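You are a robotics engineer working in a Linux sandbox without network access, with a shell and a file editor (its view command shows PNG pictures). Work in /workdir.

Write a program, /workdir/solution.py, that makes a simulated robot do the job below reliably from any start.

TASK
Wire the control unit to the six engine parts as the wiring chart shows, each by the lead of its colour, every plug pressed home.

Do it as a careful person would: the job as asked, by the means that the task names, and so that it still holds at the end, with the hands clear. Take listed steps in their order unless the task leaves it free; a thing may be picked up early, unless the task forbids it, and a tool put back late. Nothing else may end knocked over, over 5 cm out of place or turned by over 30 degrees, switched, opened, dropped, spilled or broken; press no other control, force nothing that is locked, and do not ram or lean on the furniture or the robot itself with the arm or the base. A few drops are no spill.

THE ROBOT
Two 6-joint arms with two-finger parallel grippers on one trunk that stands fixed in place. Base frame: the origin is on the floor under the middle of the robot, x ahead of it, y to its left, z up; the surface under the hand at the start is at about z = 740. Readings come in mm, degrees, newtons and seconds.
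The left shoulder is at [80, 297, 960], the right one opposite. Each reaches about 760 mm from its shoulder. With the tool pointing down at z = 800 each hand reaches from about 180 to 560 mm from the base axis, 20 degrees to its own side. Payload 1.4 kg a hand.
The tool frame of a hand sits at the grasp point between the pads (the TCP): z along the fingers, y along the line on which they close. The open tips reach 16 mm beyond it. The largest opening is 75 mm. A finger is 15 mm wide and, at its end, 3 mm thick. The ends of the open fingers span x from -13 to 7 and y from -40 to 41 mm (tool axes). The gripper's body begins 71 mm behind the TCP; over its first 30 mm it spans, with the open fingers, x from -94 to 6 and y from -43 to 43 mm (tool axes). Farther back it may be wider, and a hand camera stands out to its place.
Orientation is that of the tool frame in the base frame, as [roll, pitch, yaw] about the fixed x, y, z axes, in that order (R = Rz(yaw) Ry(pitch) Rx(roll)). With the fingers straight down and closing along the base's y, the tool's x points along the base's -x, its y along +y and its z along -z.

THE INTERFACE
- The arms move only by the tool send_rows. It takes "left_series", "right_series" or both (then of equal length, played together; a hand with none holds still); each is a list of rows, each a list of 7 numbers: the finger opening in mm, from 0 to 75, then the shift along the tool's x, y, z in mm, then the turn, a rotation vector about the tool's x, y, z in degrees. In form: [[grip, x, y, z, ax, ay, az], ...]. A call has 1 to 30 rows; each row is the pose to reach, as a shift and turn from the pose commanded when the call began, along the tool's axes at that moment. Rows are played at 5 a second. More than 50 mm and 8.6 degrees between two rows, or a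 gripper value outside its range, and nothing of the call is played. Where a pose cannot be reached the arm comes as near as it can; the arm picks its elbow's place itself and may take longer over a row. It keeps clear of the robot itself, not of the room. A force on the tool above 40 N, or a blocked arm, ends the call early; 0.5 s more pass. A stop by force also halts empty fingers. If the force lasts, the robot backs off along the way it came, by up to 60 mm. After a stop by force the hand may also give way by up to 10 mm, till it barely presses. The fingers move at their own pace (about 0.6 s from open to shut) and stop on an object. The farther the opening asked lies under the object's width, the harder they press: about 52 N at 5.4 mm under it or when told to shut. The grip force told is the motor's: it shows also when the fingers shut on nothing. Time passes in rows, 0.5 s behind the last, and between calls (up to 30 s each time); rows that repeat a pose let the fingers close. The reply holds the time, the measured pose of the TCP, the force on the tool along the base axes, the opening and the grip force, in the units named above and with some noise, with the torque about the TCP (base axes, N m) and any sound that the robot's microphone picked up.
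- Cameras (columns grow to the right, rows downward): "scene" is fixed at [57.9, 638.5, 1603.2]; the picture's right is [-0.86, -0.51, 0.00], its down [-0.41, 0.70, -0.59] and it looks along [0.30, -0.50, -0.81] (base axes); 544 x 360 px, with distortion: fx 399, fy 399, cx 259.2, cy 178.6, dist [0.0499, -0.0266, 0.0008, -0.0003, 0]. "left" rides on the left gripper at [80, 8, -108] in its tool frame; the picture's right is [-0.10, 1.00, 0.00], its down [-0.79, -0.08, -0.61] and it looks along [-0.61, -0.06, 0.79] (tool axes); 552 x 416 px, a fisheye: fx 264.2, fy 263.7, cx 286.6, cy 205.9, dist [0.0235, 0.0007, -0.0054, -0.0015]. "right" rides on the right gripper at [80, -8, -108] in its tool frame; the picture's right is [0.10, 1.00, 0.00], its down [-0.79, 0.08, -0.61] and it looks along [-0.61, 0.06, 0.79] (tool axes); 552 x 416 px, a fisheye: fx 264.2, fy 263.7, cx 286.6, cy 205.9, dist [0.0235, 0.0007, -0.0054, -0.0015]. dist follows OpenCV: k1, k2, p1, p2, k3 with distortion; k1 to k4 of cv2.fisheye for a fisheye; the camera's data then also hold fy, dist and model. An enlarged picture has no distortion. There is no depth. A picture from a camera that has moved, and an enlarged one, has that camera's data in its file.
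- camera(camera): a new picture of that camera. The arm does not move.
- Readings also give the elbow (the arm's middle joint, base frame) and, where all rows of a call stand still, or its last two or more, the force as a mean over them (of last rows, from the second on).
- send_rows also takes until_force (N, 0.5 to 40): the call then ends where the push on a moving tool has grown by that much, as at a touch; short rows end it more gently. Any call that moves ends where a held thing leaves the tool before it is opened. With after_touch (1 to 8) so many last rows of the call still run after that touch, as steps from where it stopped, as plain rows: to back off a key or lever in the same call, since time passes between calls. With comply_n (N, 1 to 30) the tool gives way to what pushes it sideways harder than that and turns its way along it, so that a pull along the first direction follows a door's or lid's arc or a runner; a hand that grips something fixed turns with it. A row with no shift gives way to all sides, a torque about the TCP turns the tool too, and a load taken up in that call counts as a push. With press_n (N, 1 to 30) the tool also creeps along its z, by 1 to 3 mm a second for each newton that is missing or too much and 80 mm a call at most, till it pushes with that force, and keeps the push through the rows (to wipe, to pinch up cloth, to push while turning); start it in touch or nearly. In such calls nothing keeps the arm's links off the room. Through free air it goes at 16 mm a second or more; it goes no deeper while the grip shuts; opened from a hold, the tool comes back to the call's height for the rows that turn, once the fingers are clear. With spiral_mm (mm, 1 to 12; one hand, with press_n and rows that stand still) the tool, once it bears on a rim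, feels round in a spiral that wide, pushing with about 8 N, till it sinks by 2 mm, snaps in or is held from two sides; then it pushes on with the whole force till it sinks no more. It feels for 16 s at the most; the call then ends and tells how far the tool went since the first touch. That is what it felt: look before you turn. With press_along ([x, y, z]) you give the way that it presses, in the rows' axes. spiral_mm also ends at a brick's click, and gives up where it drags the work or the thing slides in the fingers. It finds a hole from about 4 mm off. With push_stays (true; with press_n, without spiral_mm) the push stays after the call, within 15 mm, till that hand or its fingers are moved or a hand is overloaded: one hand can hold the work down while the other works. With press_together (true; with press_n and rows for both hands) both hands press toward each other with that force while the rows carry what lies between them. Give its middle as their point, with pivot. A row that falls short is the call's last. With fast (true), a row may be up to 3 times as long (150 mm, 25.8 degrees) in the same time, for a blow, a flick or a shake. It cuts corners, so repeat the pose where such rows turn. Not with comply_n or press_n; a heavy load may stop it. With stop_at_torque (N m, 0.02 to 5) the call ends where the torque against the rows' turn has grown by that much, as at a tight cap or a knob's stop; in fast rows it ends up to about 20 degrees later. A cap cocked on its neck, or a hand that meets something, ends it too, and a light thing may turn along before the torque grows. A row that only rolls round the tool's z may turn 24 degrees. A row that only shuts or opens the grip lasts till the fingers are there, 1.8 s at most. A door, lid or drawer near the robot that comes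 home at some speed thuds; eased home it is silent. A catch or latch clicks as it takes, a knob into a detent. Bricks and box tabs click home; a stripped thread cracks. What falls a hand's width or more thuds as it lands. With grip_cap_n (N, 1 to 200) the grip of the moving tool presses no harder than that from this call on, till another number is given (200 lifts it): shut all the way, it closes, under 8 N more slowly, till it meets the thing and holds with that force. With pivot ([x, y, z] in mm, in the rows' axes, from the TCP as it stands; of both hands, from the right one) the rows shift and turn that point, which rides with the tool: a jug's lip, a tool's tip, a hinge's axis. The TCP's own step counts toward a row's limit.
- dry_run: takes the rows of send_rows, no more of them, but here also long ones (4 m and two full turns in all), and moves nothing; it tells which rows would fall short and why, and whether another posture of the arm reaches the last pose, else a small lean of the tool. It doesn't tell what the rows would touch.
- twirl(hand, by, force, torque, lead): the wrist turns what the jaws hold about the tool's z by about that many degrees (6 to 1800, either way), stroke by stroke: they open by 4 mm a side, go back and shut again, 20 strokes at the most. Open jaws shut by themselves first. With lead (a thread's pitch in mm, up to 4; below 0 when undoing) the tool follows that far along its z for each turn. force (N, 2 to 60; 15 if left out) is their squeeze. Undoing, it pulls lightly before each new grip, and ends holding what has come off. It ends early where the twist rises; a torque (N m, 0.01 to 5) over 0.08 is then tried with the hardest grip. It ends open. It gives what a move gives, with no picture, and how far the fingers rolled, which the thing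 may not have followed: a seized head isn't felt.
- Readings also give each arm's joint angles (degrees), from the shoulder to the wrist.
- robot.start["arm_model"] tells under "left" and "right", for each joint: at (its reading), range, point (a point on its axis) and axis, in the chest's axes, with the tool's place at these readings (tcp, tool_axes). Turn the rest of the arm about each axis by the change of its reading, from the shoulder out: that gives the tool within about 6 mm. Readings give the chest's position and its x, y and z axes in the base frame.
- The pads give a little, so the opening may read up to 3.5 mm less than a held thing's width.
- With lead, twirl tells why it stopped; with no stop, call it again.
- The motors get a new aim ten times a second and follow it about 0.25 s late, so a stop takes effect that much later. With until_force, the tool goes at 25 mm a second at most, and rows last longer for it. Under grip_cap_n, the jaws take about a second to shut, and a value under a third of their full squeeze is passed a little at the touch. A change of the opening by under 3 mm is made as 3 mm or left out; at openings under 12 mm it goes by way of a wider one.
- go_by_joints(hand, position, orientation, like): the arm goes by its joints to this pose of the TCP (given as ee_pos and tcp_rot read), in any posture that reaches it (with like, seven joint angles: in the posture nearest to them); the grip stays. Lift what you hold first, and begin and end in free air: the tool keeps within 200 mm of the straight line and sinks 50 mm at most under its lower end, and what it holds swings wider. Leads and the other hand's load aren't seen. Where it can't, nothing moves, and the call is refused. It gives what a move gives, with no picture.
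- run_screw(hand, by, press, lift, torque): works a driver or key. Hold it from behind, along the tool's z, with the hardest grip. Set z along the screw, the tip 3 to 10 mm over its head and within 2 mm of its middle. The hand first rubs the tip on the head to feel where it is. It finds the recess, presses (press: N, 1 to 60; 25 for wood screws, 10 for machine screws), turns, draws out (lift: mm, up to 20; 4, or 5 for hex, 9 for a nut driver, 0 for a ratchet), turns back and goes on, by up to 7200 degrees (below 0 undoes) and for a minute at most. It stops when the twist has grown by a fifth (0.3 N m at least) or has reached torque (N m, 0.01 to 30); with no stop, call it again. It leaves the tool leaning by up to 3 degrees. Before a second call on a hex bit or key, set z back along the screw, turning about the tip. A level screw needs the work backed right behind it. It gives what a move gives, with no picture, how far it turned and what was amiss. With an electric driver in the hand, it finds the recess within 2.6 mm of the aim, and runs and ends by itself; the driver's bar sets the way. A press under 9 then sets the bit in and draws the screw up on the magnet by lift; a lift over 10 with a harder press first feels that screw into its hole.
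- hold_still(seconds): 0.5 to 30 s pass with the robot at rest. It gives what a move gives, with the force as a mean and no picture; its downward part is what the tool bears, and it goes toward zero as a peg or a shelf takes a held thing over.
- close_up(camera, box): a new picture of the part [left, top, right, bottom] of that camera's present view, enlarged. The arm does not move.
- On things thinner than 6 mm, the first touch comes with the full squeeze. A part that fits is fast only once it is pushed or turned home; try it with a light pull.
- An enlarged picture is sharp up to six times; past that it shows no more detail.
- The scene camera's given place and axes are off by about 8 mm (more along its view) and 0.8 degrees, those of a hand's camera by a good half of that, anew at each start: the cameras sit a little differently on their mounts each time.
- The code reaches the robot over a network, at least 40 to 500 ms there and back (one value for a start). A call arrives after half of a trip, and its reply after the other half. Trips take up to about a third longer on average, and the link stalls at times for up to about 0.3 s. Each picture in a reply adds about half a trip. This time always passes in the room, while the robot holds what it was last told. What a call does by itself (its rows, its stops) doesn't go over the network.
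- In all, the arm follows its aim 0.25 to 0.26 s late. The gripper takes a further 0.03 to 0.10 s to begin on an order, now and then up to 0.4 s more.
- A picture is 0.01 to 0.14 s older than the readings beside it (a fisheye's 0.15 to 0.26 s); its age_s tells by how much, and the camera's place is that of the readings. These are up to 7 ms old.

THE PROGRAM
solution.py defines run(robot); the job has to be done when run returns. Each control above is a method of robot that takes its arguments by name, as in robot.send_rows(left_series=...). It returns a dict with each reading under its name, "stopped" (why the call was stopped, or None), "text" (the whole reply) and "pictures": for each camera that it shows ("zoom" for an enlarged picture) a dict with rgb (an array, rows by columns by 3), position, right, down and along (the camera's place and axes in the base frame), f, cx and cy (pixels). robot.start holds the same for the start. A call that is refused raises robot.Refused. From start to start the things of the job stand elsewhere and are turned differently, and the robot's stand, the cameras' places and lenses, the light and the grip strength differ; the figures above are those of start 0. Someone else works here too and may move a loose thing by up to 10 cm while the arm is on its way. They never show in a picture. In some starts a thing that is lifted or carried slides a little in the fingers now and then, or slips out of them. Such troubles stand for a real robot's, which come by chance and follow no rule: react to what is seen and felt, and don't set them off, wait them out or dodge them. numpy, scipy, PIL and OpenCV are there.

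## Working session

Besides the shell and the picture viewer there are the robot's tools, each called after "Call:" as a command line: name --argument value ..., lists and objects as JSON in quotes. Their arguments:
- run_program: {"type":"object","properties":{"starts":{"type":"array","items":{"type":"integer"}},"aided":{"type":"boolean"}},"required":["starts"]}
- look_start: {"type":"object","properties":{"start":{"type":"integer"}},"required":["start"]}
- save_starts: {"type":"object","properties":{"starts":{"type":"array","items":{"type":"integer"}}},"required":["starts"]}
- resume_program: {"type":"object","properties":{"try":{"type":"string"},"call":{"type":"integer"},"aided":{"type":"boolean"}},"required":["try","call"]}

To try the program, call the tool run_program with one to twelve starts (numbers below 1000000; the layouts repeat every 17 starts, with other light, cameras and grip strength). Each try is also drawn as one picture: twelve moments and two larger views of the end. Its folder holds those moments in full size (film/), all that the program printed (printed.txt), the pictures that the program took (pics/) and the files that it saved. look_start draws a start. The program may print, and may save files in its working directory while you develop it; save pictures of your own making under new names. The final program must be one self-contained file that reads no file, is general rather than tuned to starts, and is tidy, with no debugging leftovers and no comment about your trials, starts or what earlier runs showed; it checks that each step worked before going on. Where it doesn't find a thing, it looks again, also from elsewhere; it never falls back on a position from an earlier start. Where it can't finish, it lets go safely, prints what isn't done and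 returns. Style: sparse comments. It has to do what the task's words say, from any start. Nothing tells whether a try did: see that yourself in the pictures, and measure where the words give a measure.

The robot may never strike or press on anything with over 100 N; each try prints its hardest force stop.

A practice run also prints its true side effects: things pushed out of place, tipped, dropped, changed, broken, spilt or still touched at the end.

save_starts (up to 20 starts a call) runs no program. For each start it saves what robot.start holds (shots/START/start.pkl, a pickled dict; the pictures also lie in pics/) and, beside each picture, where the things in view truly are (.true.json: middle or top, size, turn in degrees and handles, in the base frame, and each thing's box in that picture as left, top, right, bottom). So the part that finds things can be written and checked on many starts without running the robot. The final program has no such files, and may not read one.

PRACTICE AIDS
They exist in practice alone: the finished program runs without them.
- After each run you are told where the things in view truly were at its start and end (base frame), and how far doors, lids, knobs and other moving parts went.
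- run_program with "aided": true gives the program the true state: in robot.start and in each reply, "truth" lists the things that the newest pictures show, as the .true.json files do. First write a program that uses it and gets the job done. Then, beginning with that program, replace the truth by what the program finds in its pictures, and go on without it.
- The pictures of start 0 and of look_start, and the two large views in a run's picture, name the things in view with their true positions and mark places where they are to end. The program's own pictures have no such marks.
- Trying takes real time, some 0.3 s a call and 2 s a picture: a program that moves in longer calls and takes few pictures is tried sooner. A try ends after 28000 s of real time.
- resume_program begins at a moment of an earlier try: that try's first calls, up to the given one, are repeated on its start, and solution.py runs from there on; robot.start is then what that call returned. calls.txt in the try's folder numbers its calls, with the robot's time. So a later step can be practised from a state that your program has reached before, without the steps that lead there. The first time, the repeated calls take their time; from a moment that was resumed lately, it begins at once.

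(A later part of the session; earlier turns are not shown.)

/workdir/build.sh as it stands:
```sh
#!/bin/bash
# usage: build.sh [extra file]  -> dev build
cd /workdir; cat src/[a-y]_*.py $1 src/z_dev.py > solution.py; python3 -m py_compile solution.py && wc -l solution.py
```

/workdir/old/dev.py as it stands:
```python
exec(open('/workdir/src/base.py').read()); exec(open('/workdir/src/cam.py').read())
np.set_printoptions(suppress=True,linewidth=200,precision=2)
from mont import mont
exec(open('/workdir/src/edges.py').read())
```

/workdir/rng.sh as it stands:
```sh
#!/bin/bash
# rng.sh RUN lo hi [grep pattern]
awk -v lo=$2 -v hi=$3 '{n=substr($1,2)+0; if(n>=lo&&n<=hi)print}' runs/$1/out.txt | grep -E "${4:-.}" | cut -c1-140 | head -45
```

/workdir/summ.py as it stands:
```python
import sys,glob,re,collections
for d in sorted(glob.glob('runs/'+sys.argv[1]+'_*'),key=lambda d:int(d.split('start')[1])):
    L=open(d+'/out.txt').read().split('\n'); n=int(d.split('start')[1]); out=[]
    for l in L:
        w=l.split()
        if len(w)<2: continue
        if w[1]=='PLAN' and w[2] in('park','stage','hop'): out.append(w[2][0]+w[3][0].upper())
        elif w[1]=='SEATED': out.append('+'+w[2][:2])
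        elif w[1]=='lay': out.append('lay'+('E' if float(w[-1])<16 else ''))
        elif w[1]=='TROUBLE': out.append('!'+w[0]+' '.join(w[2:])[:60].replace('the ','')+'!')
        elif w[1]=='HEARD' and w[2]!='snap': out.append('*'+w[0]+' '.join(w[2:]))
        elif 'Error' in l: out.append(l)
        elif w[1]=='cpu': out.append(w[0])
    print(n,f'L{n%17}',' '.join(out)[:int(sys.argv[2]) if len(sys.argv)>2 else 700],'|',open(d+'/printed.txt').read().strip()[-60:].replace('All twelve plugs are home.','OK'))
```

View /workdir/v/m.png

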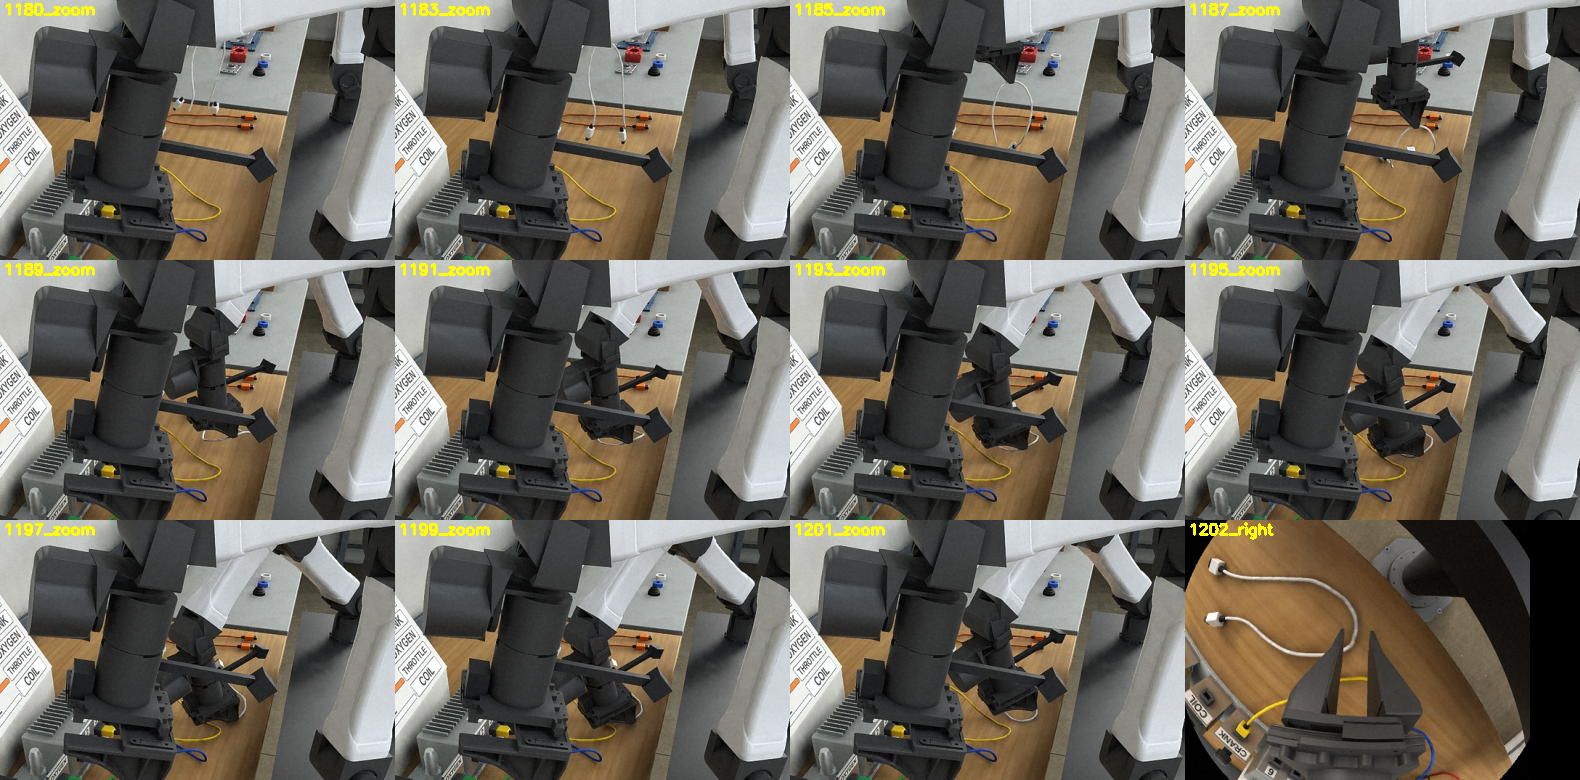

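```bash
cd /workdir && ./build.sh && cp -r src old/src038 && sed -n 1,12p sim.py && (time N=1 python3 sim.py 031_start62 031_start70 031_start61 031_start60 031_start66 031_start75 031_start55) 2>&1 | tail -14 | cut -c1-220
```

```text
2284 solution.py
"""sim.py RUN... : plays the lead-moving plan on a painted map"""
from maps import *
COL={'red':(0,0,220),'blue':(220,60,0),'green':(0,160,0),'yellow':(0,220,230),'orange':(0,120,255),'white':(255,255,255)}
_log=log
import dev; dev.log=lambda *a:None
def px(P): return np.int32(np.round((np.asarray(P)[:,::-1]-CELLS[0,0,::-1])/CELL))
def paint(S,c,line,plugs):
    S.cables[c][:]=0; S.bodies[c][:]=0
    cv2.polylines(S.cables[c],[px(line)],False,1.,2)
    for p in plugs:
        for m in(S.cables[c],S.bodies[c]): cv2.circle(m,tuple(map(int,px([p])[0])),6,1.,-1)
def hairpin(end,h,length):
62 hOlf(12 y91) pOr(1 y-515) pWl(5 y453) pGl(5 y511) sRl(2 y337) hBr(13 y-434) sBr(4 y-46) hWlf(8 y52) pWr(7 y-470) sGl(1 y-99) sYr(1 y-129) sWr(6 y-288) sOr(2 y-361) 19
70 pWl(4 y455) sRl(5 y80) sBr(7 y-65) hWlf(12 y17) pWr(5 y-515) sGl(2 y-77) sYr(1 y-136) pOl(32 y-280) hOr(8 y-351) pOr(6 y-401) sWr(4 y-250) sOrf(3 y-349) 23
61 hOl(9 y75) pOr(3 y-540) pWlf(4 y517) pGl(5 y461) sRl(6 y151) sBr(3 y-46) hWl(9 y91) pWr(3 y-522) sGlf(2 y-54) sYr(1 y-136) sWr(1 y-294) sOrf(3 y-361) 20
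60 pOr(4 y-540) pWl(11 y540) sRr(3 y62) sBr(5 y-39) hWl(8 y167) pWr(5 y-530) sGl(1 y-91) sYr(3 y-109) sWr(6 y-252) sOr(2 y-361) 17
66 hOlf(8 y95) pOrf(9 y-540) pWl(3 y453) sRl(2 y104) sBr(5 y-33) hWlf(7 y65) pWrf(7 y-495) sGl(1 y-54) sYr(1 y-181) sWr(1 y-294) sOrf(3 y-361) 16
75 hOl(11 y136) pOr(3 y-388) pWl(7 y458) sRl(1 y111) sBr(4 y-39) hWl(7 y67) pWr(4 y-507) sGl(1 y-99) sYr(1 y-129) sWr(2 y-309) sOr(2 y-361) 12
55 hOlf(8 y95) pOr(8 y-527) pWl(5 y470) sRl(2 y81) sBr(3 y-46) hWlf(7 y65) pWr(3 y-343) sGl(1 y-54) sYr(2 y-121) sWr(2 y-265) sOrf(3 y-361) 11

real	2m8.659s
user	2m10.969s
sys	0m2.926s
```

Call:
run_program --starts '[113,130,147,104,121,78,77,83,92,63,64,65]'

```text
start 113: the program ran to its end; ended at 2249 s after 1299 calls; force stops 1, the hardest at 40 N; side effects: none; picture: runs/038_start113/film.png
truly, at the start (base frame, mm): blue lead middle [486.0, -127.0, 781.0]; blue plug middle [438.0, -32.0, 747.0], turned 29.0 degrees; blue plug middle [478.0, -10.0, 747.0], turned 29.0 degrees; red lead middle [387.0, -37.0, 743.0]; red plug middle [397.0, 93.0, 747.0], turned -14.0 degrees; red plug middle [442.0, 81.0, 747.0], turned -14.0 degrees; yellow lead middle [332.0, -221.0, 743.0]; yellow plug middle [259.0, -113.0, 747.0], turned 24.0 degrees; yellow plug middle [301.0, -94.0, 747.0], turned 24.0 degrees; green lead middle [313.0, 415.0, 743.0]; green plug middle [252.0, 300.0, 747.0], turned 162.0 degrees; green plug middle [296.0, 286.0, 747.0], turned 162.0 degrees; orange lead middle [270.0, 162.0, 743.0]; orange plug middle [263.0, 32.0, 747.0], turned -173.0 degrees; orange plug middle [308.0, 38.0, 747.0], turned -173.0 degrees; white lead middle [467.0, 362.0, 769.0]
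truly, at the end (base frame, mm): blue lead middle [393.0, 270.0, 773.0]; blue plug middle [479.0, 190.0, 788.0], turned -90.0 degrees; blue plug middle [479.0, 356.0, 788.0], turned 90.0 degrees; red lead middle [380.0, 297.0, 767.0]; red plug middle [479.0, 452.0, 788.0], turned -89.0 degrees; red plug middle [479.0, 150.0, 788.0], turned -91.0 degrees; yellow lead middle [361.0, 12.0, 765.0]; yellow plug middle [479.0, 110.0, 788.0], turned -90.0 degrees; yellow plug middle [479.0, -86.0, 788.0], turned -90.0 degrees; green lead middle [361.0, 170.0, 764.0]; green plug middle [479.0, 70.0, 788.0], turned -90.0 degrees; green plug middle [479.0, 266.0, 788.0], turned -90.0 degrees; orange lead middle [379.0, -121.0, 769.0]; orange plug middle [479.0, -272.0, 787.0], turned -90.0 degrees; orange plug middle [479.0, 30.0, 788.0], turned -90.0 degrees; white lead middle [361.0, -84.0, 763.0]
All twelve plugs are home.

start 130: the program ran to its end; ended at 2675 s after 1515 calls; force stops 1, the hardest at 40 N; side effects: none; picture: runs/038_start130/film.png
truly, at the start (base frame, mm): blue lead middle [486.0, -127.0, 781.0]; blue plug middle [438.0, -32.0, 747.0], turned 29.0 degrees; blue plug middle [478.0, -10.0, 747.0], turned 29.0 degrees; red lead middle [387.0, -37.0, 743.0]; red plug middle [397.0, 93.0, 747.0], turned -14.0 degrees; red plug middle [442.0, 81.0, 747.0], turned -14.0 degrees; yellow lead middle [332.0, -221.0, 743.0]; yellow plug middle [259.0, -113.0, 747.0], turned 24.0 degrees; yellow plug middle [301.0, -94.0, 747.0], turned 24.0 degrees; green lead middle [313.0, 415.0, 743.0]; green plug middle [252.0, 300.0, 747.0], turned 162.0 degrees; green plug middle [296.0, 286.0, 747.0], turned 162.0 degrees; orange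 lead middle [270.0, 162.0, 743.0]; orange plug middle [263.0, 32.0, 747.0], turned -173.0 degrees; orange plug middle [308.0, 38.0, 747.0], turned -173.0 degrees; white lead middle [467.0, 362.0, 769.0]
truly, at the end (base frame, mm): blue lead middle [462.0, 324.0, 817.0]; blue plug middle [479.0, 356.0, 788.0], turned -90.0 degrees; blue plug middle [479.0, 190.0, 788.0], turned -90.0 degrees; red lead middle [380.0, 301.0, 765.0]; red plug middle [479.0, 452.0, 788.0], turned -89.0 degrees; red plug middle [479.0, 150.0, 788.0], turned -90.0 degrees; yellow lead middle [361.0, 11.0, 765.0]; yellow plug middle [479.0, 109.0, 788.0], turned -88.0 degrees; yellow plug middle [479.0, -86.0, 788.0], turned -90.0 degrees; green lead middle [361.0, 169.0, 764.0]; green plug middle [479.0, 70.0, 788.0], turned -91.0 degrees; green plug middle [479.0, 266.0, 788.0], turned -90.0 degrees; orange lead middle [379.0, -123.0, 769.0]; orange plug middle [479.0, -272.0, 788.0], turned -90.0 degrees; orange plug middle [479.0, 30.0, 788.0], turned -89.0 degrees; white lead middle [364.0, -78.0, 763.0]
All twelve plugs are home.

start 147: the program ran to its end; ended at 4119 s after 1945 calls; force stops 1, the hardest at 40 N; side effects: none; picture: runs/038_start147/film.png
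truly, at the start (base frame, mm): blue lead middle [486.0, -127.0, 781.0]; blue plug middle [438.0, -32.0, 747.0], turned 29.0 degrees; blue plug middle [478.0, -10.0, 747.0], turned 29.0 degrees; red lead middle [387.0, -37.0, 743.0]; red plug middle [397.0, 93.0, 747.0], turned -14.0 degrees; red plug middle [442.0, 81.0, 747.0], turned -14.0 degrees; yellow lead middle [332.0, -221.0, 743.0]; yellow plug middle [259.0, -113.0, 747.0], turned 24.0 degrees; yellow plug middle [301.0, -94.0, 747.0], turned 24.0 degrees; green lead middle [313.0, 415.0, 743.0]; green plug middle [252.0, 300.0, 747.0], turned 162.0 degrees; green plug middle [296.0, 286.0, 747.0], turned 162.0 degrees; orange lead middle [270.0, 162.0, 743.0]; orange plug middle [263.0, 32.0, 747.0], turned -173.0 degrees; orange plug middle [308.0, 38.0, 747.0], turned -173.0 degrees; white lead middle [467.0, 362.0, 769.0]
truly, at the end (base frame, mm): blue lead middle [388.0, 269.0, 770.0]; blue plug middle [479.0, 356.0, 788.0], turned 89.0 degrees; blue plug middle [479.0, 190.0, 788.0], turned 90.0 degrees; red lead middle [385.0, 303.0, 760.0]; red plug middle [479.0, 452.0, 788.0], turned -89.0 degrees; red plug middle [479.0, 150.0, 787.0], turned -91.0 degrees; yellow lead middle [361.0, 11.0, 767.0]; yellow plug middle [479.0, -86.0, 788.0], turned 90.0 degrees; yellow plug middle [479.0, 110.0, 788.0], turned 90.0 degrees; green lead middle [424.0, 193.0, 785.0]; green plug middle [479.0, 70.0, 788.0], turned 89.0 degrees; green plug middle [479.0, 266.0, 788.0], turned -92.0 degrees; orange lead middle [379.0, -122.0, 773.0]; orange plug middle [479.0, 30.0, 788.0], turned 90.0 degrees; orange plug middle [479.0, -272.0, 788.0], turned 90.0 degrees; white lead middle [366.0, -67.0, 763.0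]
All twelve plugs are home.

start 104: the program ran to its end; ended at 3333 s after 1777 calls; force stops 0; side effects: none; picture: runs/038_start104/film.png
truly, at the start (base frame, mm): blue lead middle [473.0, -142.0, 772.0]; blue plug middle [431.0, -33.0, 747.0], turned 13.0 degrees; blue plug middle [475.0, -21.0, 747.0], turned 14.0 degrees; red lead middle [400.0, 77.0, 743.0]; red plug middle [325.0, 183.0, 747.0], turned 25.0 degrees; red plug middle [367.0, 203.0, 747.0], turned 25.0 degrees; yellow lead middle [369.0, -155.0, 743.0]; yellow plug middle [326.0, -32.0, 747.0], turned 9.0 degrees; yellow plug middle [372.0, -25.0, 747.0], turned 9.0 degrees; green lead middle [294.0, 451.0, 743.0]; green plug middle [255.0, 327.0, 747.0], turned 173.0 degrees; green plug middle [301.0, 321.0, 747.0], turned 173.0 degrees; orange lead middle [219.0, 244.0, 743.0]; orange plug middle [230.0, 114.0, 747.0], turned -165.0 degrees; orange plug middle [274.0, 126.0, 747.0], turned -165.0 degrees; white lead middle [463.0, 422.0, 743.0]
truly, at the end (base frame, mm): blue lead middle [360.0, 321.0, 761.0]; blue plug middle [479.0, 406.0, 788.0], turned -90.0 degrees; blue plug middle [478.0, 240.0, 788.0], turned 89.0 degrees; red lead middle [383.0, 351.0, 761.0]; red plug middle [479.0, 502.0, 788.0], turned -90.0 degrees; red plug middle [479.0, 200.0, 788.0], turned -91.0 degrees; yellow lead middle [362.0, 58.0, 764.0]; yellow plug middle [479.0, 160.0, 788.0], turned -89.0 degrees; yellow plug middle [479.0, -36.0, 787.0], turned -90.0 degrees; green lead middle [362.0, 219.0, 763.0]; green plug middle [479.0, 120.0, 788.0], turned -90.0 degrees; green plug middle [479.0, 316.0, 788.0], turned -90.0 degrees; orange lead middle [389.0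, -83.0, 776.0]; orange plug middle [479.0, -222.0, 787.0], turned 90.0 degrees; orange plug middle [479.0, 80.0, 788.0], turned 92.0 degrees; white lead middle [394.0, -92.0, 768.0]
All twelve plugs are home.

start 121: the program ran to its end; ended at 1578 s after 912 calls; force stops 0; side effects: none; picture: runs/038_start121/film.png
truly, at the start (base frame, mm): blue lead middle [473.0, -142.0, 772.0]; blue plug middle [431.0, -33.0, 747.0], turned 13.0 degrees; blue plug middle [475.0, -21.0, 747.0], turned 14.0 degrees; red lead middle [400.0, 77.0, 743.0]; red plug middle [325.0, 183.0, 747.0], turned 25.0 degrees; red plug middle [367.0, 203.0, 747.0], turned 25.0 degrees; yellow lead middle [369.0, -155.0, 743.0]; yellow plug middle [326.0, -32.0, 747.0], turned 9.0 degrees; yellow plug middle [372.0, -25.0, 747.0], turned 9.0 degrees; green lead middle [294.0, 451.0, 743.0]; green plug middle [255.0, 327.0, 747.0], turned 173.0 degrees; green plug middle [301.0, 321.0, 747.0], turned 173.0 degrees; orange lead middle [219.0, 244.0, 743.0]; orange plug middle [230.0, 114.0, 747.0], turned -165.0 degrees; orange plug middle [274.0, 126.0, 747.0], turned -165.0 degrees; white lead middle [463.0, 422.0, 743.0]
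truly, at the end (base frame, mm): blue lead middle [396.0, 325.0, 775.0]; blue plug middle [479.0, 406.0, 788.0], turned 90.0 degrees; blue plug middle [479.0, 240.0, 788.0], turned -90.0 degrees; red lead middle [406.0, 351.0, 765.0]; red plug middle [479.0, 200.0, 788.0], turned -90.0 degrees; red plug middle [479.0, 502.0, 788.0], turned -89.0 degrees; yellow lead middle [362.0, 62.0, 764.0]; yellow plug middle [479.0, 160.0, 788.0], turned -90.0 degrees; yellow plug middle [479.0, -36.0, 788.0], turned -90.0 degrees; green lead middle [362.0, 223.0, 765.0]; green plug middle [479.0, 120.0, 788.0], turned -90.0 degrees; green plug middle [479.0, 316.0, 788.0], turned -90.0 degrees; orange lead middle [378.0, -70.0, 771.0]; orange plug middle [479.0, -222.0, 787.0], turned -90.0 degrees; orange plug middle [479.0, 80.0, 788.0], turned -90.0 degrees; white lead middle [358.0, -44.0, 764.0]
All twelve plugs are home.

start 78: the program ran to its end; ended at 1947 s after 1097 calls; force stops 0; side effects: none; picture: runs/038_start78/film.png
truly, at the start (base frame, mm): blue lead middle [377.0, -283.0, 746.0]; blue plug middle [414.0, -159.0, 751.0], turned -26.0 degrees; blue plug middle [444.0, -173.0, 747.0], turned -22.0 degrees; red lead middle [407.0, -4.0, 764.0]; red plug middle [399.0, 106.0, 747.0], turned -30.0 degrees; red plug middle [439.0, 83.0, 747.0], turned -30.0 degrees; yellow lead middle [397.0, -202.0, 743.0]; yellow plug middle [375.0, -74.0, 747.0], turned -4.0 degrees; yellow plug middle [422.0, -75.0, 747.0], turned -1.0 degrees; green lead middle [390.0, 431.0, 743.0]; green plug middle [319.0, 322.0, 747.0], turned 157.0 degrees; green plug middle [361.0, 304.0, 747.0], turned 157.0 degrees; orange lead middle [363.0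, 136.0, 743.0]; orange plug middle [304.0, 20.0, 747.0], turned 163.0 degrees; orange plug middle [348.0, 7.0, 747.0], turned 163.0 degrees; white lead middle [478.0, 424.0, 743.0]
truly, at the end (base frame, mm): blue lead middle [422.0, 265.0, 768.0]; blue plug middle [529.0, 190.0, 788.0], turned -90.0 degrees; blue plug middle [529.0, 356.0, 788.0], turned -90.0 degrees; red lead middle [438.0, 305.0, 774.0]; red plug middle [529.0, 452.0, 788.0], turned -90.0 degrees; red plug middle [529.0, 150.0, 788.0], turned -90.0 degrees; yellow lead middle [411.0, 12.0, 764.0]; yellow plug middle [529.0, 110.0, 788.0], turned -90.0 degrees; yellow plug middle [529.0, -86.0, 788.0], turned -90.0 degrees; green lead middle [411.0, 173.0, 767.0]; green plug middle [529.0, 70.0, 788.0], turned -90.0 degrees; green plug middle [529.0, 266.0, 788.0], turned -90.0 degrees; orange lead middle [429.0, -122.0, 775.0]; orange plug middle [529.0, 30.0, 788.0], turned 90.0 degrees; orange plug middle [529.0, -271.0, 788.0], turned 88.0 degrees; white lead middle [409.0, -89.0, 764.0]
All twelve plugs are home.

start 77: the program ran to its end; ended at 1573 s after 1005 calls; force stops 0; side effects: none; picture: runs/038_start77/film.png
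truly, at the start (base frame, mm): blue lead middle [471.0, -254.0, 743.0]; blue plug middle [436.0, -134.0, 747.0], turned 16.0 degrees; blue plug middle [481.0, -122.0, 747.0], turned 16.0 degrees; red lead middle [450.0, 15.0, 743.0]; red plug middle [386.0, 126.0, 747.0], turned 24.0 degrees; red plug middle [428.0, 145.0, 747.0], turned 24.0 degrees; yellow lead middle [264.0, -300.0, 743.0]; yellow plug middle [248.0, -171.0, 747.0], turned -3.0 degrees; yellow plug middle [294.0, -174.0, 747.0], turned -3.0 degrees; green lead middle [294.0, 395.0, 744.0]; green plug middle [235.0, 292.0, 747.0], turned 169.0 degrees; green plug middle [277.0, 256.0, 747.0], turned 169.0 degrees; orange lead middle [345.0, 19.0, 743.0]; orange plug middle [287.0, -95.0, 747.0], turned 160.0 degrees; orange plug middle [330.0, -111.0, 747.0], turned 160.0 degrees; white lead middle [357.0, 398.0, 744.0]
truly, at the end (base frame, mm): blue lead middle [359.0, 227.0, 765.0]; blue plug middle [479.0, 306.0, 788.0], turned -90.0 degrees; blue plug middle [479.0, 140.0, 788.0], turned -90.0 degrees; red lead middle [389.0, 253.0, 763.0]; red plug middle [479.0, 402.0, 788.0], turned -90.0 degrees; red plug middle [479.0, 100.0, 788.0], turned -91.0 degrees; yellow lead middle [362.0, -36.0, 764.0]; yellow plug middle [479.0, 60.0, 788.0], turned -90.0 degrees; yellow plug middle [479.0, -136.0, 788.0], turned -90.0 degrees; green lead middle [362.0, 129.0, 765.0]; green plug middle [479.0, 20.0, 788.0], turned -91.0 degrees; green plug middle [479.0, 216.0, 788.0], turned -90.0 degrees; orange lead middle [390.0, -172.0, 773.0]; orange plug middle [479.0, -20.0, 788.0], turned -90.0 degrees; orange plug middle [479.0, -322.0, 788.0], turned -90.0 degrees; white lead middle [373.0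, -125.0, 765.0]
All twelve plugs are home.

start 83: the program ran to its end; ended at 1538 s after 936 calls; force stops 0; side effects: none; picture: runs/038_start83/film.png
truly, at the start (base frame, mm): blue lead middle [421.0, -282.0, 744.0]; blue plug middle [407.0, -153.0, 747.0], turned 0.0 degrees; blue plug middle [452.0, -156.0, 747.0], turned -6.0 degrees; red lead middle [476.0, -15.0, 743.0]; red plug middle [456.0, 113.0, 747.0], turned -2.0 degrees; red plug middle [501.0, 112.0, 747.0], turned -1.0 degrees; yellow lead middle [355.0, -272.0, 744.0]; yellow plug middle [290.0, -162.0, 747.0], turned 22.0 degrees; yellow plug middle [326.0, -146.0, 747.0], turned 19.0 degrees; green lead middle [365.0, 377.0, 743.0]; green plug middle [310.0, 259.0, 747.0], turned 165.0 degrees; green plug middle [354.0, 247.0, 747.0], turned 164.0 degrees; orange lead middle [405.0, 110.0, 743.0]; orange plug middle [317.0, 14.0, 747.0], turned 148.0 degrees; orange plug middle [357.0, -11.0, 747.0], turned 148.0 degrees; white lead middle [435.0, 402.0, 744.0]
truly, at the end (base frame, mm): blue lead middle [421.0, 273.0, 767.0]; blue plug middle [529.0, 190.0, 788.0], turned -90.0 degrees; blue plug middle [529.0, 356.0, 788.0], turned -90.0 degrees; red lead middle [456.0, 300.0, 770.0]; red plug middle [529.0, 150.0, 788.0], turned -90.0 degrees; red plug middle [529.0, 452.0, 788.0], turned -89.0 degrees; yellow lead middle [411.0, 14.0, 765.0]; yellow plug middle [529.0, 110.0, 788.0], turned -90.0 degrees; yellow plug middle [529.0, -86.0, 788.0], turned -90.0 degrees; green lead middle [412.0, 170.0, 764.0]; green plug middle [529.0, 70.0, 788.0], turned -90.0 degrees; green plug middle [529.0, 266.0, 788.0], turned -90.0 degrees; orange lead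 middle [428.0, -121.0, 775.0]; orange plug middle [529.0, 30.0, 788.0], turned 90.0 degrees; orange plug middle [529.0, -272.0, 788.0], turned 90.0 degrees; white lead middle [408.0, -88.0, 766.0]
All twelve plugs are home.

start 92: the program ran to its end; ended at 2125 s after 1321 calls; force stops 0; side effects: none; picture: runs/038_start92/film.png
truly, at the start (base frame, mm): blue lead middle [467.0, -323.0, 743.0]; blue plug middle [417.0, -205.0, 747.0], turned 17.0 degrees; blue plug middle [461.0, -192.0, 747.0], turned 17.0 degrees; red lead middle [405.0, 38.0, 743.0]; red plug middle [392.0, 167.0, 747.0], turned -4.0 degrees; red plug middle [438.0, 164.0, 747.0], turned -4.0 degrees; yellow lead middle [362.0, -194.0, 743.0]; yellow plug middle [277.0, -98.0, 747.0], turned 36.0 degrees; yellow plug middle [314.0, -71.0, 747.0], turned 36.0 degrees; green lead middle [284.0, 453.0, 746.0]; green plug middle [221.0, 334.0, 747.0], turned 163.0 degrees; green plug middle [276.0, 326.0, 747.0], turned 164.0 degrees; orange lead middle [282.0, 198.0, 743.0]; orange plug middle [251.0, 83.0, 747.0], turned 163.0 degrees; orange plug middle [295.0, 70.0, 747.0], turned 163.0 degrees; white lead middle [280.0, 410.0, 743.0]
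truly, at the end (base frame, mm): blue lead middle [415.0, 245.0, 777.0]; blue plug middle [479.0, 356.0, 788.0], turned -89.0 degrees; blue plug middle [478.0, 191.0, 788.0], turned -93.0 degrees; red lead middle [419.0, 287.0, 789.0]; red plug middle [479.0, 452.0, 788.0], turned 91.0 degrees; red plug middle [479.0, 150.0, 788.0], turned 89.0 degrees; yellow lead middle [362.0, 11.0, 765.0]; yellow plug middle [479.0, 110.0, 788.0], turned -90.0 degrees; yellow plug middle [479.0, -86.0, 788.0], turned -91.0 degrees; green lead middle [365.0, 151.0, 763.0]; green plug middle [479.0, 70.0, 788.0], turned -90.0 degrees; green plug middle [479.0, 266.0, 788.0], turned -90.0 degrees; orange lead middle [416.0, -102.0, 785.0]; orange plug middle [479.0, 30.0, 788.0], turned 90.0 degrees; orange plug middle [479.0, -271.0, 788.0], turned 89.0 degrees; white lead middle [359.0, -92.0, 761.0]
All twelve plugs are home.

start 63: the program ran to its end; ended at 1766 s after 1128 calls; force stops 0; side effects: none; picture: runs/038_start63/film.png
truly, at the start (base frame, mm): blue lead middle [459.0, -252.0, 743.0]; blue plug middle [480.0, -124.0, 747.0], turned -20.0 degrees; blue plug middle [523.0, -139.0, 747.0], turned -20.0 degrees; red lead middle [482.0, -54.0, 743.0]; red plug middle [486.0, 52.0, 747.0], turned 21.0 degrees; red plug middle [529.0, 68.0, 747.0], turned 21.0 degrees; yellow lead middle [370.0, -322.0, 743.0]; yellow plug middle [303.0, -211.0, 747.0], turned 21.0 degrees; yellow plug middle [346.0, -194.0, 747.0], turned 21.0 degrees; green lead middle [280.0, 345.0, 743.0]; green plug middle [297.0, 216.0, 747.0], turned -162.0 degrees; green plug middle [341.0, 230.0, 747.0], turned -162.0 degrees; orange lead middle [328.0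, 116.0, 743.0]; orange plug middle [286.0, -5.0, 747.0], turned -170.0 degrees; orange plug middle [331.0, 3.0, 747.0], turned -170.0 degrees; white lead middle [481.0, 296.0, 743.0]
truly, at the end (base frame, mm): blue lead middle [422.0, 220.0, 766.0]; blue plug middle [529.0, 140.0, 788.0], turned -90.0 degrees; blue plug middle [529.0, 306.0, 788.0], turned -90.0 degrees; red lead middle [450.0, 267.0, 766.0]; red plug middle [529.0, 402.0, 788.0], turned -90.0 degrees; red plug middle [529.0, 100.0, 788.0], turned -90.0 degrees; yellow lead middle [412.0, -38.0, 766.0]; yellow plug middle [529.0, 60.0, 788.0], turned -90.0 degrees; yellow plug middle [529.0, -136.0, 788.0], turned -90.0 degrees; green lead middle [412.0, 119.0, 764.0]; green plug middle [529.0, 20.0, 788.0], turned -90.0 degrees; green plug middle [529.0, 216.0, 788.0], turned -90.0 degrees; orange lead middle [436.0, -182.0, 778.0]; orange plug middle [529.0, -20.0, 788.0], turned 90.0 degrees; orange plug middle [529.0, -322.0, 788.0], turned 90.0 degrees; white lead middle [408.0, -140.0, 767.0]
All twelve plugs are home.

start 64: the program ran to its end; ended at 1448 s after 906 calls; force stops 0; side effects: none; picture: runs/038_start64/film.png
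truly, at the start (base frame, mm): blue lead middle [450.0, -157.0, 743.0]; blue plug middle [403.0, -36.0, 747.0], turned 11.0 degrees; blue plug middle [448.0, -27.0, 747.0], turned 11.0 degrees; red lead middle [508.0, 73.0, 743.0]; red plug middle [459.0, 193.0, 747.0], turned 12.0 degrees; red plug middle [504.0, 203.0, 747.0], turned 12.0 degrees; yellow lead middle [313.0, -121.0, 743.0]; yellow plug middle [299.0, 8.0, 747.0], turned -4.0 degrees; yellow plug middle [345.0, 5.0, 747.0], turned -4.0 degrees; green lead middle [270.0, 525.0, 743.0]; green plug middle [290.0, 397.0, 747.0], turned -161.0 degrees; green plug middle [334.0, 412.0, 747.0], turned -161.0 degrees; orange lead middle [330.0, 321.0, 743.0]; orange plug middle [306.0, 222.0, 747.0], turned 173.0 degrees; orange plug middle [352.0, 216.0, 747.0], turned 173.0 degrees; white lead middle [520.0, 485.0, 743.0]
truly, at the end (base frame, mm): blue lead middle [431.0, 385.0, 772.0]; blue plug middle [529.0, 456.0, 788.0], turned -90.0 degrees; blue plug middle [529.0, 290.0, 788.0], turned -90.0 degrees; red lead middle [431.0, 402.0, 764.0]; red plug middle [529.0, 552.0, 788.0], turned -89.0 degrees; red plug middle [529.0, 250.0, 787.0], turned -91.0 degrees; yellow lead middle [412.0, 112.0, 764.0]; yellow plug middle [529.0, 210.0, 788.0], turned -90.0 degrees; yellow plug middle [529.0, 14.0, 788.0], turned -90.0 degrees; green lead middle [412.0, 268.0, 764.0]; green plug middle [529.0, 170.0, 788.0], turned -90.0 degrees; green plug middle [529.0, 366.0, 788.0], turned -90.0 degrees; orange lead middle [450.0, -27.0, 781.0]; orange plug middle [529.0, 130.0, 788.0], turned -90.0 degrees; orange plug middle [529.0, -172.0, 788.0], turned -90.0 degrees; white lead middle [409.0, -1.0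, 765.0]
All twelve plugs are home.

start 65: the program ran to its end; ended at 1581 s after 1004 calls; force stops 0; side effects: none; picture: runs/038_start65/film.png
truly, at the start (base frame, mm): blue lead middle [414.0, -264.0, 743.0]; blue plug middle [438.0, -136.0, 747.0], turned -20.0 degrees; blue plug middle [481.0, -152.0, 747.0], turned -20.0 degrees; red lead middle [457.0, 75.0, 743.0]; red plug middle [436.0, 203.0, 747.0], turned -1.0 degrees; red plug middle [482.0, 203.0, 747.0], turned -1.0 degrees; yellow lead middle [315.0, -166.0, 743.0]; yellow plug middle [320.0, -37.0, 747.0], turned -12.0 degrees; yellow plug middle [365.0, -46.0, 747.0], turned -12.0 degrees; green lead middle [239.0, 488.0, 743.0]; green plug middle [231.0, 358.0, 747.0], turned -173.0 degrees; green plug middle [277.0, 364.0, 747.0], turned -173.0 degrees; orange lead middle [293.0, 182.0, 743.0]; orange plug middle [234.0, 66.0, 747.0], turned 163.0 degrees; orange plug middle [278.0, 53.0, 747.0], turned 163.0 degrees; white lead middle [434.0, 409.0, 743.0]
truly, at the end (base frame, mm): blue lead middle [363.0, 326.0, 772.0]; blue plug middle [479.0, 406.0, 788.0], turned -90.0 degrees; blue plug middle [479.0, 240.0, 788.0], turned -90.0 degrees; red lead middle [382.0, 343.0, 768.0]; red plug middle [479.0, 502.0, 788.0], turned -90.0 degrees; red plug middle [479.0, 200.0, 788.0], turned -90.0 degrees; yellow lead middle [361.0, 63.0, 765.0]; yellow plug middle [479.0, 160.0, 788.0], turned -90.0 degrees; yellow plug middle [479.0, -36.0, 788.0], turned -90.0 degrees; green lead middle [361.0, 222.0, 766.0]; green plug middle [479.0, 120.0, 788.0], turned -90.0 degrees; green plug middle [479.0, 316.0, 788.0], turned -90.0 degrees; orange lead middle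 [390.0, -71.0, 775.0]; orange plug middle [479.0, -222.0, 788.0], turned 90.0 degrees; orange plug middle [479.0, 80.0, 788.0], turned 91.0 degrees; white lead middle [359.0, -32.0, 765.0]
All twelve plugs are home.
```

```bash
cd /workdir; python3 summ.py 038 1500
```

```text
63 L12 pO hO ![71]left arm stopped short: out of reach! hO pO pW sR +2 *[259]pop +PE ![287]audit: not home 2 None! ![293]audit PEDAL 1.64! sR ![340]red lead is caught! sR *[370]pop ![382]audit: not home PEDAL None! ![401]red plug is not held squarely! +2 +PE sB +1 +AI hW pW sG +OX +4 sY +CR +3 sW +6 +CO sO +TH +5 [1128] | OK
64 L13 pO pW sR ![197]audit 2 2.4! +2 +PE pO sB +1 +AI hW pW sG +OX +4 sY +CR +3 sW +6 +CO sO +TH +5 [906] | OK
65 L14 hO pO pW sR +2 +PE sB ![297]blue plug does not go into socket 1! lay +1 sB ![394]left arm stopped short: out of reach! sB +AI hW pW sG +OX +4 sY +CR +3 sW +CO +6 sO +TH +5 ![988]audit PEDAL 0.9! [1004] | OK
77 L9 pO pW pG pG sR +2 sR +PE sB ![362]blue plug does not go into socket AIR! lay +1 +AI hW pW sG +OX +4 sY +CR +3 sW +6 +CO sO +TH +5 [1005] | OK
78 L10 pW pG sR ![118]fingers did not get red cable alone! sR +2 +PE hO pO sB +1 +AI sG +OX +4 hW pW sY +CR +3 sW ![746]white plug does not go into socket 6! lay +6 +CO sO ![876]orange plug is not held squarely! +TH ![990]fingers do not get down beside orange plug! sO +5 [1097] | OK
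83 L15 hO pO pW pG sR +PE +2 pY pY sB +1 +AI hW pW sG +OX +4 sY +CR +3 sW +CO +6 sO +TH +5 [936] | OK
92 L7 hO pO pG pW sR +2 ![297]audit PEDAL 1.89! +PE sB +1 ![395]blue plug is not held squarely! sB *[426]pop *[427]pop ![438]audit: not home 2 None! ![447]audit: not home PEDAL None! sR sR +PE layE ![590]left arm cannot reach that far! ![597]left arm cannot reach that far! ![604]left arm cannot reach that far! sR sR ![657]red lead is no longer there! ![667]red plug has moved! sR ![686]red lead is no longer there! sR layE +AI sG +OX +4 sY +CR +3 hW sW +CO +6 sO +TH +5 +2 ![1297]audit 2 1.68! [1321] | OK
104 L2 pW pB sR +2 +PE ![232]no way to move blue lead! ![239]right arm stopped short: out of reach! ![254]blue plug is not held squarely! ![271]no way to move blue lead! lay ![315]blue plug is not held squarely! +AI +1 hW pW sG +OX +4 pO sY ![749]audit CRANK 5.82! +CR +3 hO pO hO pO sW +CO ![1114]white plug does not go into socket 6! lay +6 sO *[1182]pop *[1184]pop ![1198]audit: not home COIL None! ![1206]audit CRANK 0.88! ![1228]audit: not home 6 None! ![1244]audit AIR 1.98! sW ![1280]fingers did not get white cable alone! sW ![1303]fingers did not get white cable alone! sW +CO ![1403]right arm stopped short: out of reach! lay sW *[1452]pop ![1465]audit: not home COIL None! +CO +6 sO ![1594]orange plug is no longer there! +5 sO ![1675]fingers did not get orange cable alone! sO +TH [1777] | OK
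113 L11 hO pO pW sR +2 +PE hB sB ![318]no room for hand at blue plug! ![320]in recover left arm stopped short: out of reach! ![322]in recover left arm stopped short: out of reach! ![348]blue plug did not tip over! sB sB ![456]blue plug did not tip over! ![482]blue plug did not tip over! +AI ![539]blue plug is no longer there! +1 hW pW sG +OX +4 sY +CR +3 sW +CO ![935]right arm cannot reach that far! ![942]right arm cannot reach that far! sW sW sW +6 sO ![1140]right arm stopped short: stopped in row 1 (right hand): ! +TH sO +5 ![1260]audit THROTTLE 5.43! [1299] | OK
121 L2 pW pB sR +PE sR +2 sB +1 +AI hW pW sG +OX +4 sY +CR +3 sW +6 +CO ![767]no way to move orange lead! +5 lay +TH [912] | OK
130 L11 hO pO pW sR +2 +PE hB sB ![319]blue plug is no longer there! ![344]blue plug has moved! +AI sB ![476]audit: not home 1 None! sB *[523]pop ![535]audit: not home AIR None! ![559]no room for hand at blue plug! sB ![617]no room for hand at blue plug! ![628]no room for hand at blue plug! sB ![649]right arm stopped short: out of reach! lay +1 +AI hW pW sG +OX +4 sY +CR +3 sW +CO sW ![1129]white plug is not held squarely! ![1145]white plug is not held squarely! sW ![1189]white plug is not held squarely! +6 sO ![1280]orange plug is not held squarely! +TH *[1341]pop ![1344]orange lead is caught! ![1353]audit: not home COIL None! ![1388]right arm stopped short: stopped in row 1 (right hand): ! +CO +5 ![1477]audit COIL 1.29! [1515] | OK
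147 L11 hO pO pW pW sR +2 +PE hB pY pY pY sB sB ![504]blue plug is no longer there! sB ![560]blue plug is not held squarely! layE ![611]blue plug did not tip over! ![631]blue plug did not tip over! layE ![690]blue plug did not tip over! ![698]left arm cannot reach that far! sB ![864]blue plug does not go into socket AIR! lay ![893]left arm stopped short: stopped in row 1 (left hand): th! ![915]blue plug did not tip over! ![956]blue plug does not go into socket 1! lay sB pW sG ![1110]green plug is not held squarely! ![1180]audit 4 2.74! +4 sG sG ![1315]audit OXYGEN 1.95! +OX sY +3 +CR hW sW +6 +CO sO +TH +5 sB +AI layE ![1836]blue lead is caught! +1 ![1885]audit COIL 1.09! ![1927]audit AIR 4.03! [1945] | OK
```

```bash
cd /workdir && for a in "65 280 298" "77 345 363" "78 728 747" "104 1098 1115"; do set -- $a; echo "== $1"; ./rng.sh 038_start$1 $2 $3 | cut -c1-130; done
```

```text
== 65
[281] inspect blue 0.67 0.99 [364.49  66.7  748.46] [61.98  7.38  0.11]
[284] inspect blue 0.68 0.9 [364.8   64.98 749.13] [61.89  8.35  0.6 ]
[286] down 0.0 0 0.0 [-0.38 -0.73  0.07] [-0.2  0.2  3.8]
[287] grip 19.2
[289] held 0.6 0.88 0.88 [ 1.11  0.89 -1.21 -0.21 -2.5  -0.5 ] 19.2
[296] sight 0.83 [ 0.25  0.79  0.44 -0.01  1.33  0.18]
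[297] held 0.58 0.45 0.85 [ -0.76  -0.01  -5.29   0.03 -33.89   1.21] 19.0
[297] bench 0.8 [-0.4   1.35  0.59 -0.08  0.11 -0.05]
[297] nose [-71.76 -14.64   5.86] [ -0.15 -33.7    1.09] [0.4 0.3 1.6]
[297] TROUBLE the blue plug does not go into socket 1
[297] lay [-100.   -0.] [5.35 0.   0.  ] 19.0
== 77
[345] inspect blue 0.73 0.9 [340.83  22.52 750.42] [70.63  6.04  8.34]
[350] down 0.0 0 0.0 [-0.38  0.94  1.39] [-4.1  2.7  4.8]
[351] grip 19.1
[353] held 0.71 0.94 0.94 [ 1.64  0.73  1.14 -0.49 -1.56  0.3 ] 19.1
[361] sight 0.91 [ 1.16  0.58  0.47 -0.11  1.3  -0.09]
[362] held 0.56 0.98 0.98 [-1.13  0.06  1.11 -0.37  0.57  0.16] 19.1
[362] bench 0.0 [ 0.  0.  0.  0.  0. -0.]
[362] nose [-68.97  23.86   0.25] [-0.59  0.68  0.1 ] [ 0.4 -0.7  0.1]
[362] TROUBLE the blue plug does not go into socket AIR
[362] lay [-85. -90.] [-7.32  0.    0.  ] 19.1
== 78
[729] inspect white 0.69 0.97 [ 449.85 -190.96  746.94] [-54.05  -0.23  -1.18]
[730] inspect white 0.66 0.98 [ 409.99 -227.92  746.86] [-52.1   -0.72  -0.83]
[730] best 0.48 6
[730] PLAN white [ -91.09 -280.12] -54.05 right (31 False 0) 6 0.48
[732] inspect white 0.69 0.89 [ 450.21 -189.63  745.67] [-53.79  -0.95  -1.58]
[735] inspect white 0.67 0.78 [ 449.83 -189.41  746.13] [-53.23  -0.47  -0.21]
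[737] down 0.0 0 0.0 [-0.07  0.51  0.65] [ 0.4 -0.3  1.2]
[738] grip 19.2
[740] held 0.49 0.18 0.5 [  0.21   1.12  -5.64   0.08 -12.63  -0.22] 18.8
[745] sight 0.81 [-2.26  1.92 -0.2   0.09  0.8   0.31]
[746] held 0.52 0.74 0.74 [-0.18 -0.01 -0.08 -0.14 -1.41 -0.33] 18.8
[746] bench 0.98 [-1.    1.97  0.88 -0.05 -0.02  0.04]
[746] nose [-65.95  -3.15   2.92] [-0.31 -1.26 -0.41] [0.5 0.5 1. ]
[746] TROUBLE the white plug does not go into socket 6
[746] lay [ -85. -225.] [9.97 0.   0.  ] 18.8
== 104
[1099] held 0.61 0.67 0.67 [ 0.08 -0.01 -0.02  0.04  0.04 -0.34] 18.8
[1099] bench 0.93 [-1.02  1.14  0.14  0.16  0.49  0.  ]
[1099] nose [-32.36  -3.09  -1.26] [-2.34 -3.14 -1.  ] [-3.4 -3.4  0. ]
[1101] held 0.6 0.68 0.68 [-0.13 -0.05  0.04  0.01  0.06 -0.09] 18.8
[1101] bench 0.95 [ 1.76 -2.64  0.36  0.12  0.52 -0.14]
[1101] nose [-23.41  -5.52  -1.84] [-2.53 -3.15 -1.01] [-1.9 -1.9  0.5]
[1103] held 0.6 0.64 0.64 [ 0.34  0.04 -0.21  0.08 -0.18  0.15] 18.8
[1103] bench 0.93 [-0.88  1.31 -0.16  0.15  0.5  -0.07]
[1103] nose [-20.03  -2.59   2.77] [-2.28 -3.42 -0.77] [-2.9 -3.4  0. ]
[1105] held 0.63 0.7 0.7 [-0.18  0.03  0.15  0.1  -0.02 -0.1 ] 18.8
[1105] bench 0.93 [ 0.79 -1.25 -0.38  0.19  0.48 -0.13]
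[1105] nose [-12.16  -6.13   2.27] [-2.05 -3.2  -0.92] [-5.4 -5.9  0.2]
[1107] held 0.62 0.73 0.73 [ 0.   -0.   -0.   -0.01  0.04  0.03] 18.8
[1107] bench 0.86 [-1.22  1.39 -0.06  0.15  0.5  -0.01]
[1107] nose [-9.13 -3.3  -0.03] [-2.16 -3.07 -0.73] [-6.  -6.5 -0.2]
[1109] held 0.58 0.74 0.74 [ 0.12 -0.01 -0.1   0.18 -0.04  0.12] 18.8
[1109] bench 0.95 [ 1.27 -1.29 -0.13  0.18  0.51 -0.13]
[1109] nose [-2.79 -6.51  2.68] [-2.13 -3.28 -0.79] [-4.3 -4.3  0.4]
[1111] held 0.59 0.71 0.71 [-0.22 -0.01  0.14  0.06  0.18  0.08] 18.8
[1111] bench 0.94 [-0.9   1.3   0.37  0.13  0.46 -0.04]
[1111] nose [-1.06 -4.76 -0.19] [-2.25 -2.91 -0.49] [-3.4 -4.7  0.1]
[1114] TROUBLE the white plug does not go into socket 6
[1114] lay [ -85. -435.] [-25.1   0.    0. ] 18.8
```

```bash
cd /workdir && for r in 113 130 147; do echo "== $r"; grep -E "PLAN blue|PLAN white|tip|light|flat |grip|tip over" runs/038_start$r/out.txt | awk '/roll/{p=1} /PLAN/&&!/roll/{p=0} p' | awk '/PLAN/{last=$0;n=0;next} /\] tip /{n++; if(n==1)print last; if(n==4||n==7)print; next} {print}' | cut -c1-110; done
```

```text
== 113
[334] PLAN blue [-22.79 286.39] -32.92 left (38 roll 28) AIR 8.61
[344] tip [1.81 3.56 1.59] [-1.7  0.1  2.4] 23.7
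[347] tip [ 0.87 19.2  -4.5 ] [-3.5 -2.   3.7] 23.7
[348] light 13.8
[348] TROUBLE the blue plug did not tip over
[442] PLAN blue [-197.27  -18.73] -118.59 left (23 roll -28) 1 4.5
[452] tip [ 0.35 -0.12  1.23] [-2.9  1.7  3.2] 24.4
[455] tip [ -1.16 -20.59  -6.23] [ 3.9 -3.1  1.7] 24.4
[456] light 13.8
[456] TROUBLE the blue plug did not tip over
[468] PLAN blue [-219.33  -18.22] -118.82 left (23 roll -33) 1 8.07
[478] tip [0.68 0.9  1.52] [-3.4  0.9  4.4] 24.4
[481] tip [ 0.31 -9.62 -4.97] [ 6.8 -2.   5.2] 24.4
[482] light 13.8
[482] TROUBLE the blue plug did not tip over
[488] PLAN blue [-244.16   -7.64] -131.47 left (31 roll -33) AIR 3.7
[498] tip [0.27 0.35 0.82] [-2.2  0.1  3. ] 23.9
[501] tip [ -0.12 -15.55  -4.39] [ 3.6 -3.2  1.2] 23.9
[502] light 20.2
[506] flat 19.8 [ 1.8  -0.48  5.73] [ 0.2  4.8 17. ]
[507] grip 19.1
[1043] PLAN white [ -94.87 -308.69] -45.38 right (31 roll -28) 6 10.12
[1053] tip [ 0.17  1.99 -1.03] [-2.3 -1.3  1.5] 23.7
[1056] tip [  0.34 -15.3   -4.53] [ 2.3  2.9 -0.8] 23.5
[1057] light 20.5
[1062] flat 20.0 [ 2.16  1.27 -0.27] [1.1 1.6 4.5]
[1063] grip 19.1
[1160] grip 18.9
[1230] grip 19.3
== 130
[368] PLAN blue [-110.23   77.02] -76.31 left (31 roll -28) AIR 8.48
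[378] tip [ 1.18  2.06 -0.82] [-1.5 -0.5  1.5] 23.7
[381] tip [  0.34 -20.55  -5.98] [ 6.1  0.1 -1.9] 23.7
[382] light 20.5
[387] flat 20.0 [ 3.75 -1.64  2.11] [-0.5  0.9  8. ]
[388] grip 19.3
== 147
[597] PLAN blue [-90.38   3.34] -31.55 left (31 roll 33) AIR 4.42
[607] tip [0.   2.08 1.11] [-1.7  2.4  4.5] 24.2
[610] tip [ 3.76 19.87 -3.67] [-0.3 -1.6  3.4] 24.2
[611] light 13.8
[611] TROUBLE the blue plug did not tip over
[617] PLAN blue [-82.95  21.81] -30.26 left (31 roll 33) AIR 0.54
[627] tip [ 0.29  0.89 -1.62] [-2.7  2.8  3.2] 24.0
[630] tip [ 0.22 20.19 -6.07] [ 0.1 -1.7 -0.5] 24.0
[631] light 13.8
[631] TROUBLE the blue plug did not tip over
[637] PLAN blue [-73.03  33.7 ] -30.47 left (31 roll 33) AIR 3.51
[647] tip [-3.55  2.09 -1.82] [-4.5  3.5  3.8] 24.2
[650] tip [ 0.64 20.1  -6.74] [ 1.4 -5.3  1.9] 24.0
[651] light 21.8
[656] flat 13.9 [ 3.37 -1.49  1.2 ] [0.3 0.1 3. ]
[657] grip 13.0
[676] PLAN blue [-86.33  -0.75] -34.37 left (31 roll 33) AIR 7.46
[686] tip [0.24 1.96 0.37] [-1.7  0.   3.4] 24.2
[689] tip [ 1.58 29.18 -4.  ] [-0.6 -1.4  2.5] 24.2
[690] light 13.8
[690] TROUBLE the blue plug did not tip over
[747] PLAN blue [-108.65   57.48] -59.1 left (31 roll 33) AIR 5.08
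[757] tip [-0.51  3.44 -0.11] [-0.4  0.3  4.1] 23.7
[760] tip [ 1.32 17.62 -5.45] [-1.2  1.9  1.8] 23.7
[761] light 22.1
[766] flat 19.8 [ 4.05 -1.64  1.8 ] [0.2 1.4 7. ]
[767] grip 19.2
[879] PLAN blue [-93.37 -94.44] -30.34 left (31 roll -33) 1 1.51
[889] tip [ 1.51 -1.8   2.12] [-2.1  1.2  2.7] 23.7
[892] tip [  2.85 -13.33  -3.47] [0.9 7.5 9.3] 23.7
[901] PLAN blue [ -97.38 -101.  ] -43.16 left (31 roll -33) 1 7.53
[911] tip [ 0.92 -4.8   1.53] [-2.9  2.   3. ] 23.7
[914] tip [  1.08 -13.03  -3.71] [2.8 7.1 7.8] 23.7
[915] light 13.8
[915] TROUBLE the blue plug did not tip over
[927] PLAN blue [-128.51 -108.21] -61.13 left (31 roll -33) 1 1.57
[937] tip [-0.2  -5.17  1.04] [-3.   1.9  2.8] 24.3
[940] tip [  3.77 -23.95  -4.05] [ 3.3 -0.1  3.6] 24.2
[941] light 20.0
[946] flat 19.8 [ 1.88 -2.23  3.37] [-0.6  0.7  4.2]
[947] grip 19.0
[1104] light 23.7
[1109] flat 22.2 [ 0.45 -0.71  1.37] [-2.7  1.   7.8]
[1110] grip 21.1
[1143] light 21.4
[1148] flat 19.8 [ 2.08 -0.8   1.64] [-2.3  0.8  7.6]
[1149] grip 19.0
[1283] grip 19.0
[1369] grip 19.0
[1410] grip 19.0
[1721] PLAN blue [-117.06  432.76] 99.24 left (31 roll 28) AIR 4.07
[1731] tip [-1.41  1.21  0.19] [2.  1.2 2.3] 23.7
[1734] tip [-0.48 19.23 -7.53] [ 3.  -0.6 -1. ] 23.7
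[1735] light 21.1
[1740] flat 21.1 [1.23 0.67 2.23] [ 1.5 -1.   7. ]
[1741] grip 19.0
[1770] PLAN blue [-153.66  484.83] 90.2 left (31 roll 33) 1 2.0
[1780] tip [ 2.85 -2.09  0.45] [-6.3 -1.6  3.4] 23.7
[1783] tip [-0.89 15.17 -4.13] [ 5.9  1.4 -0.2] 23.7
[1784] light 22.2
[1789] flat 13.9 [2.66 1.85 2.91] [-0.3 -1.7  8.5]
[1790] grip 13.1
```

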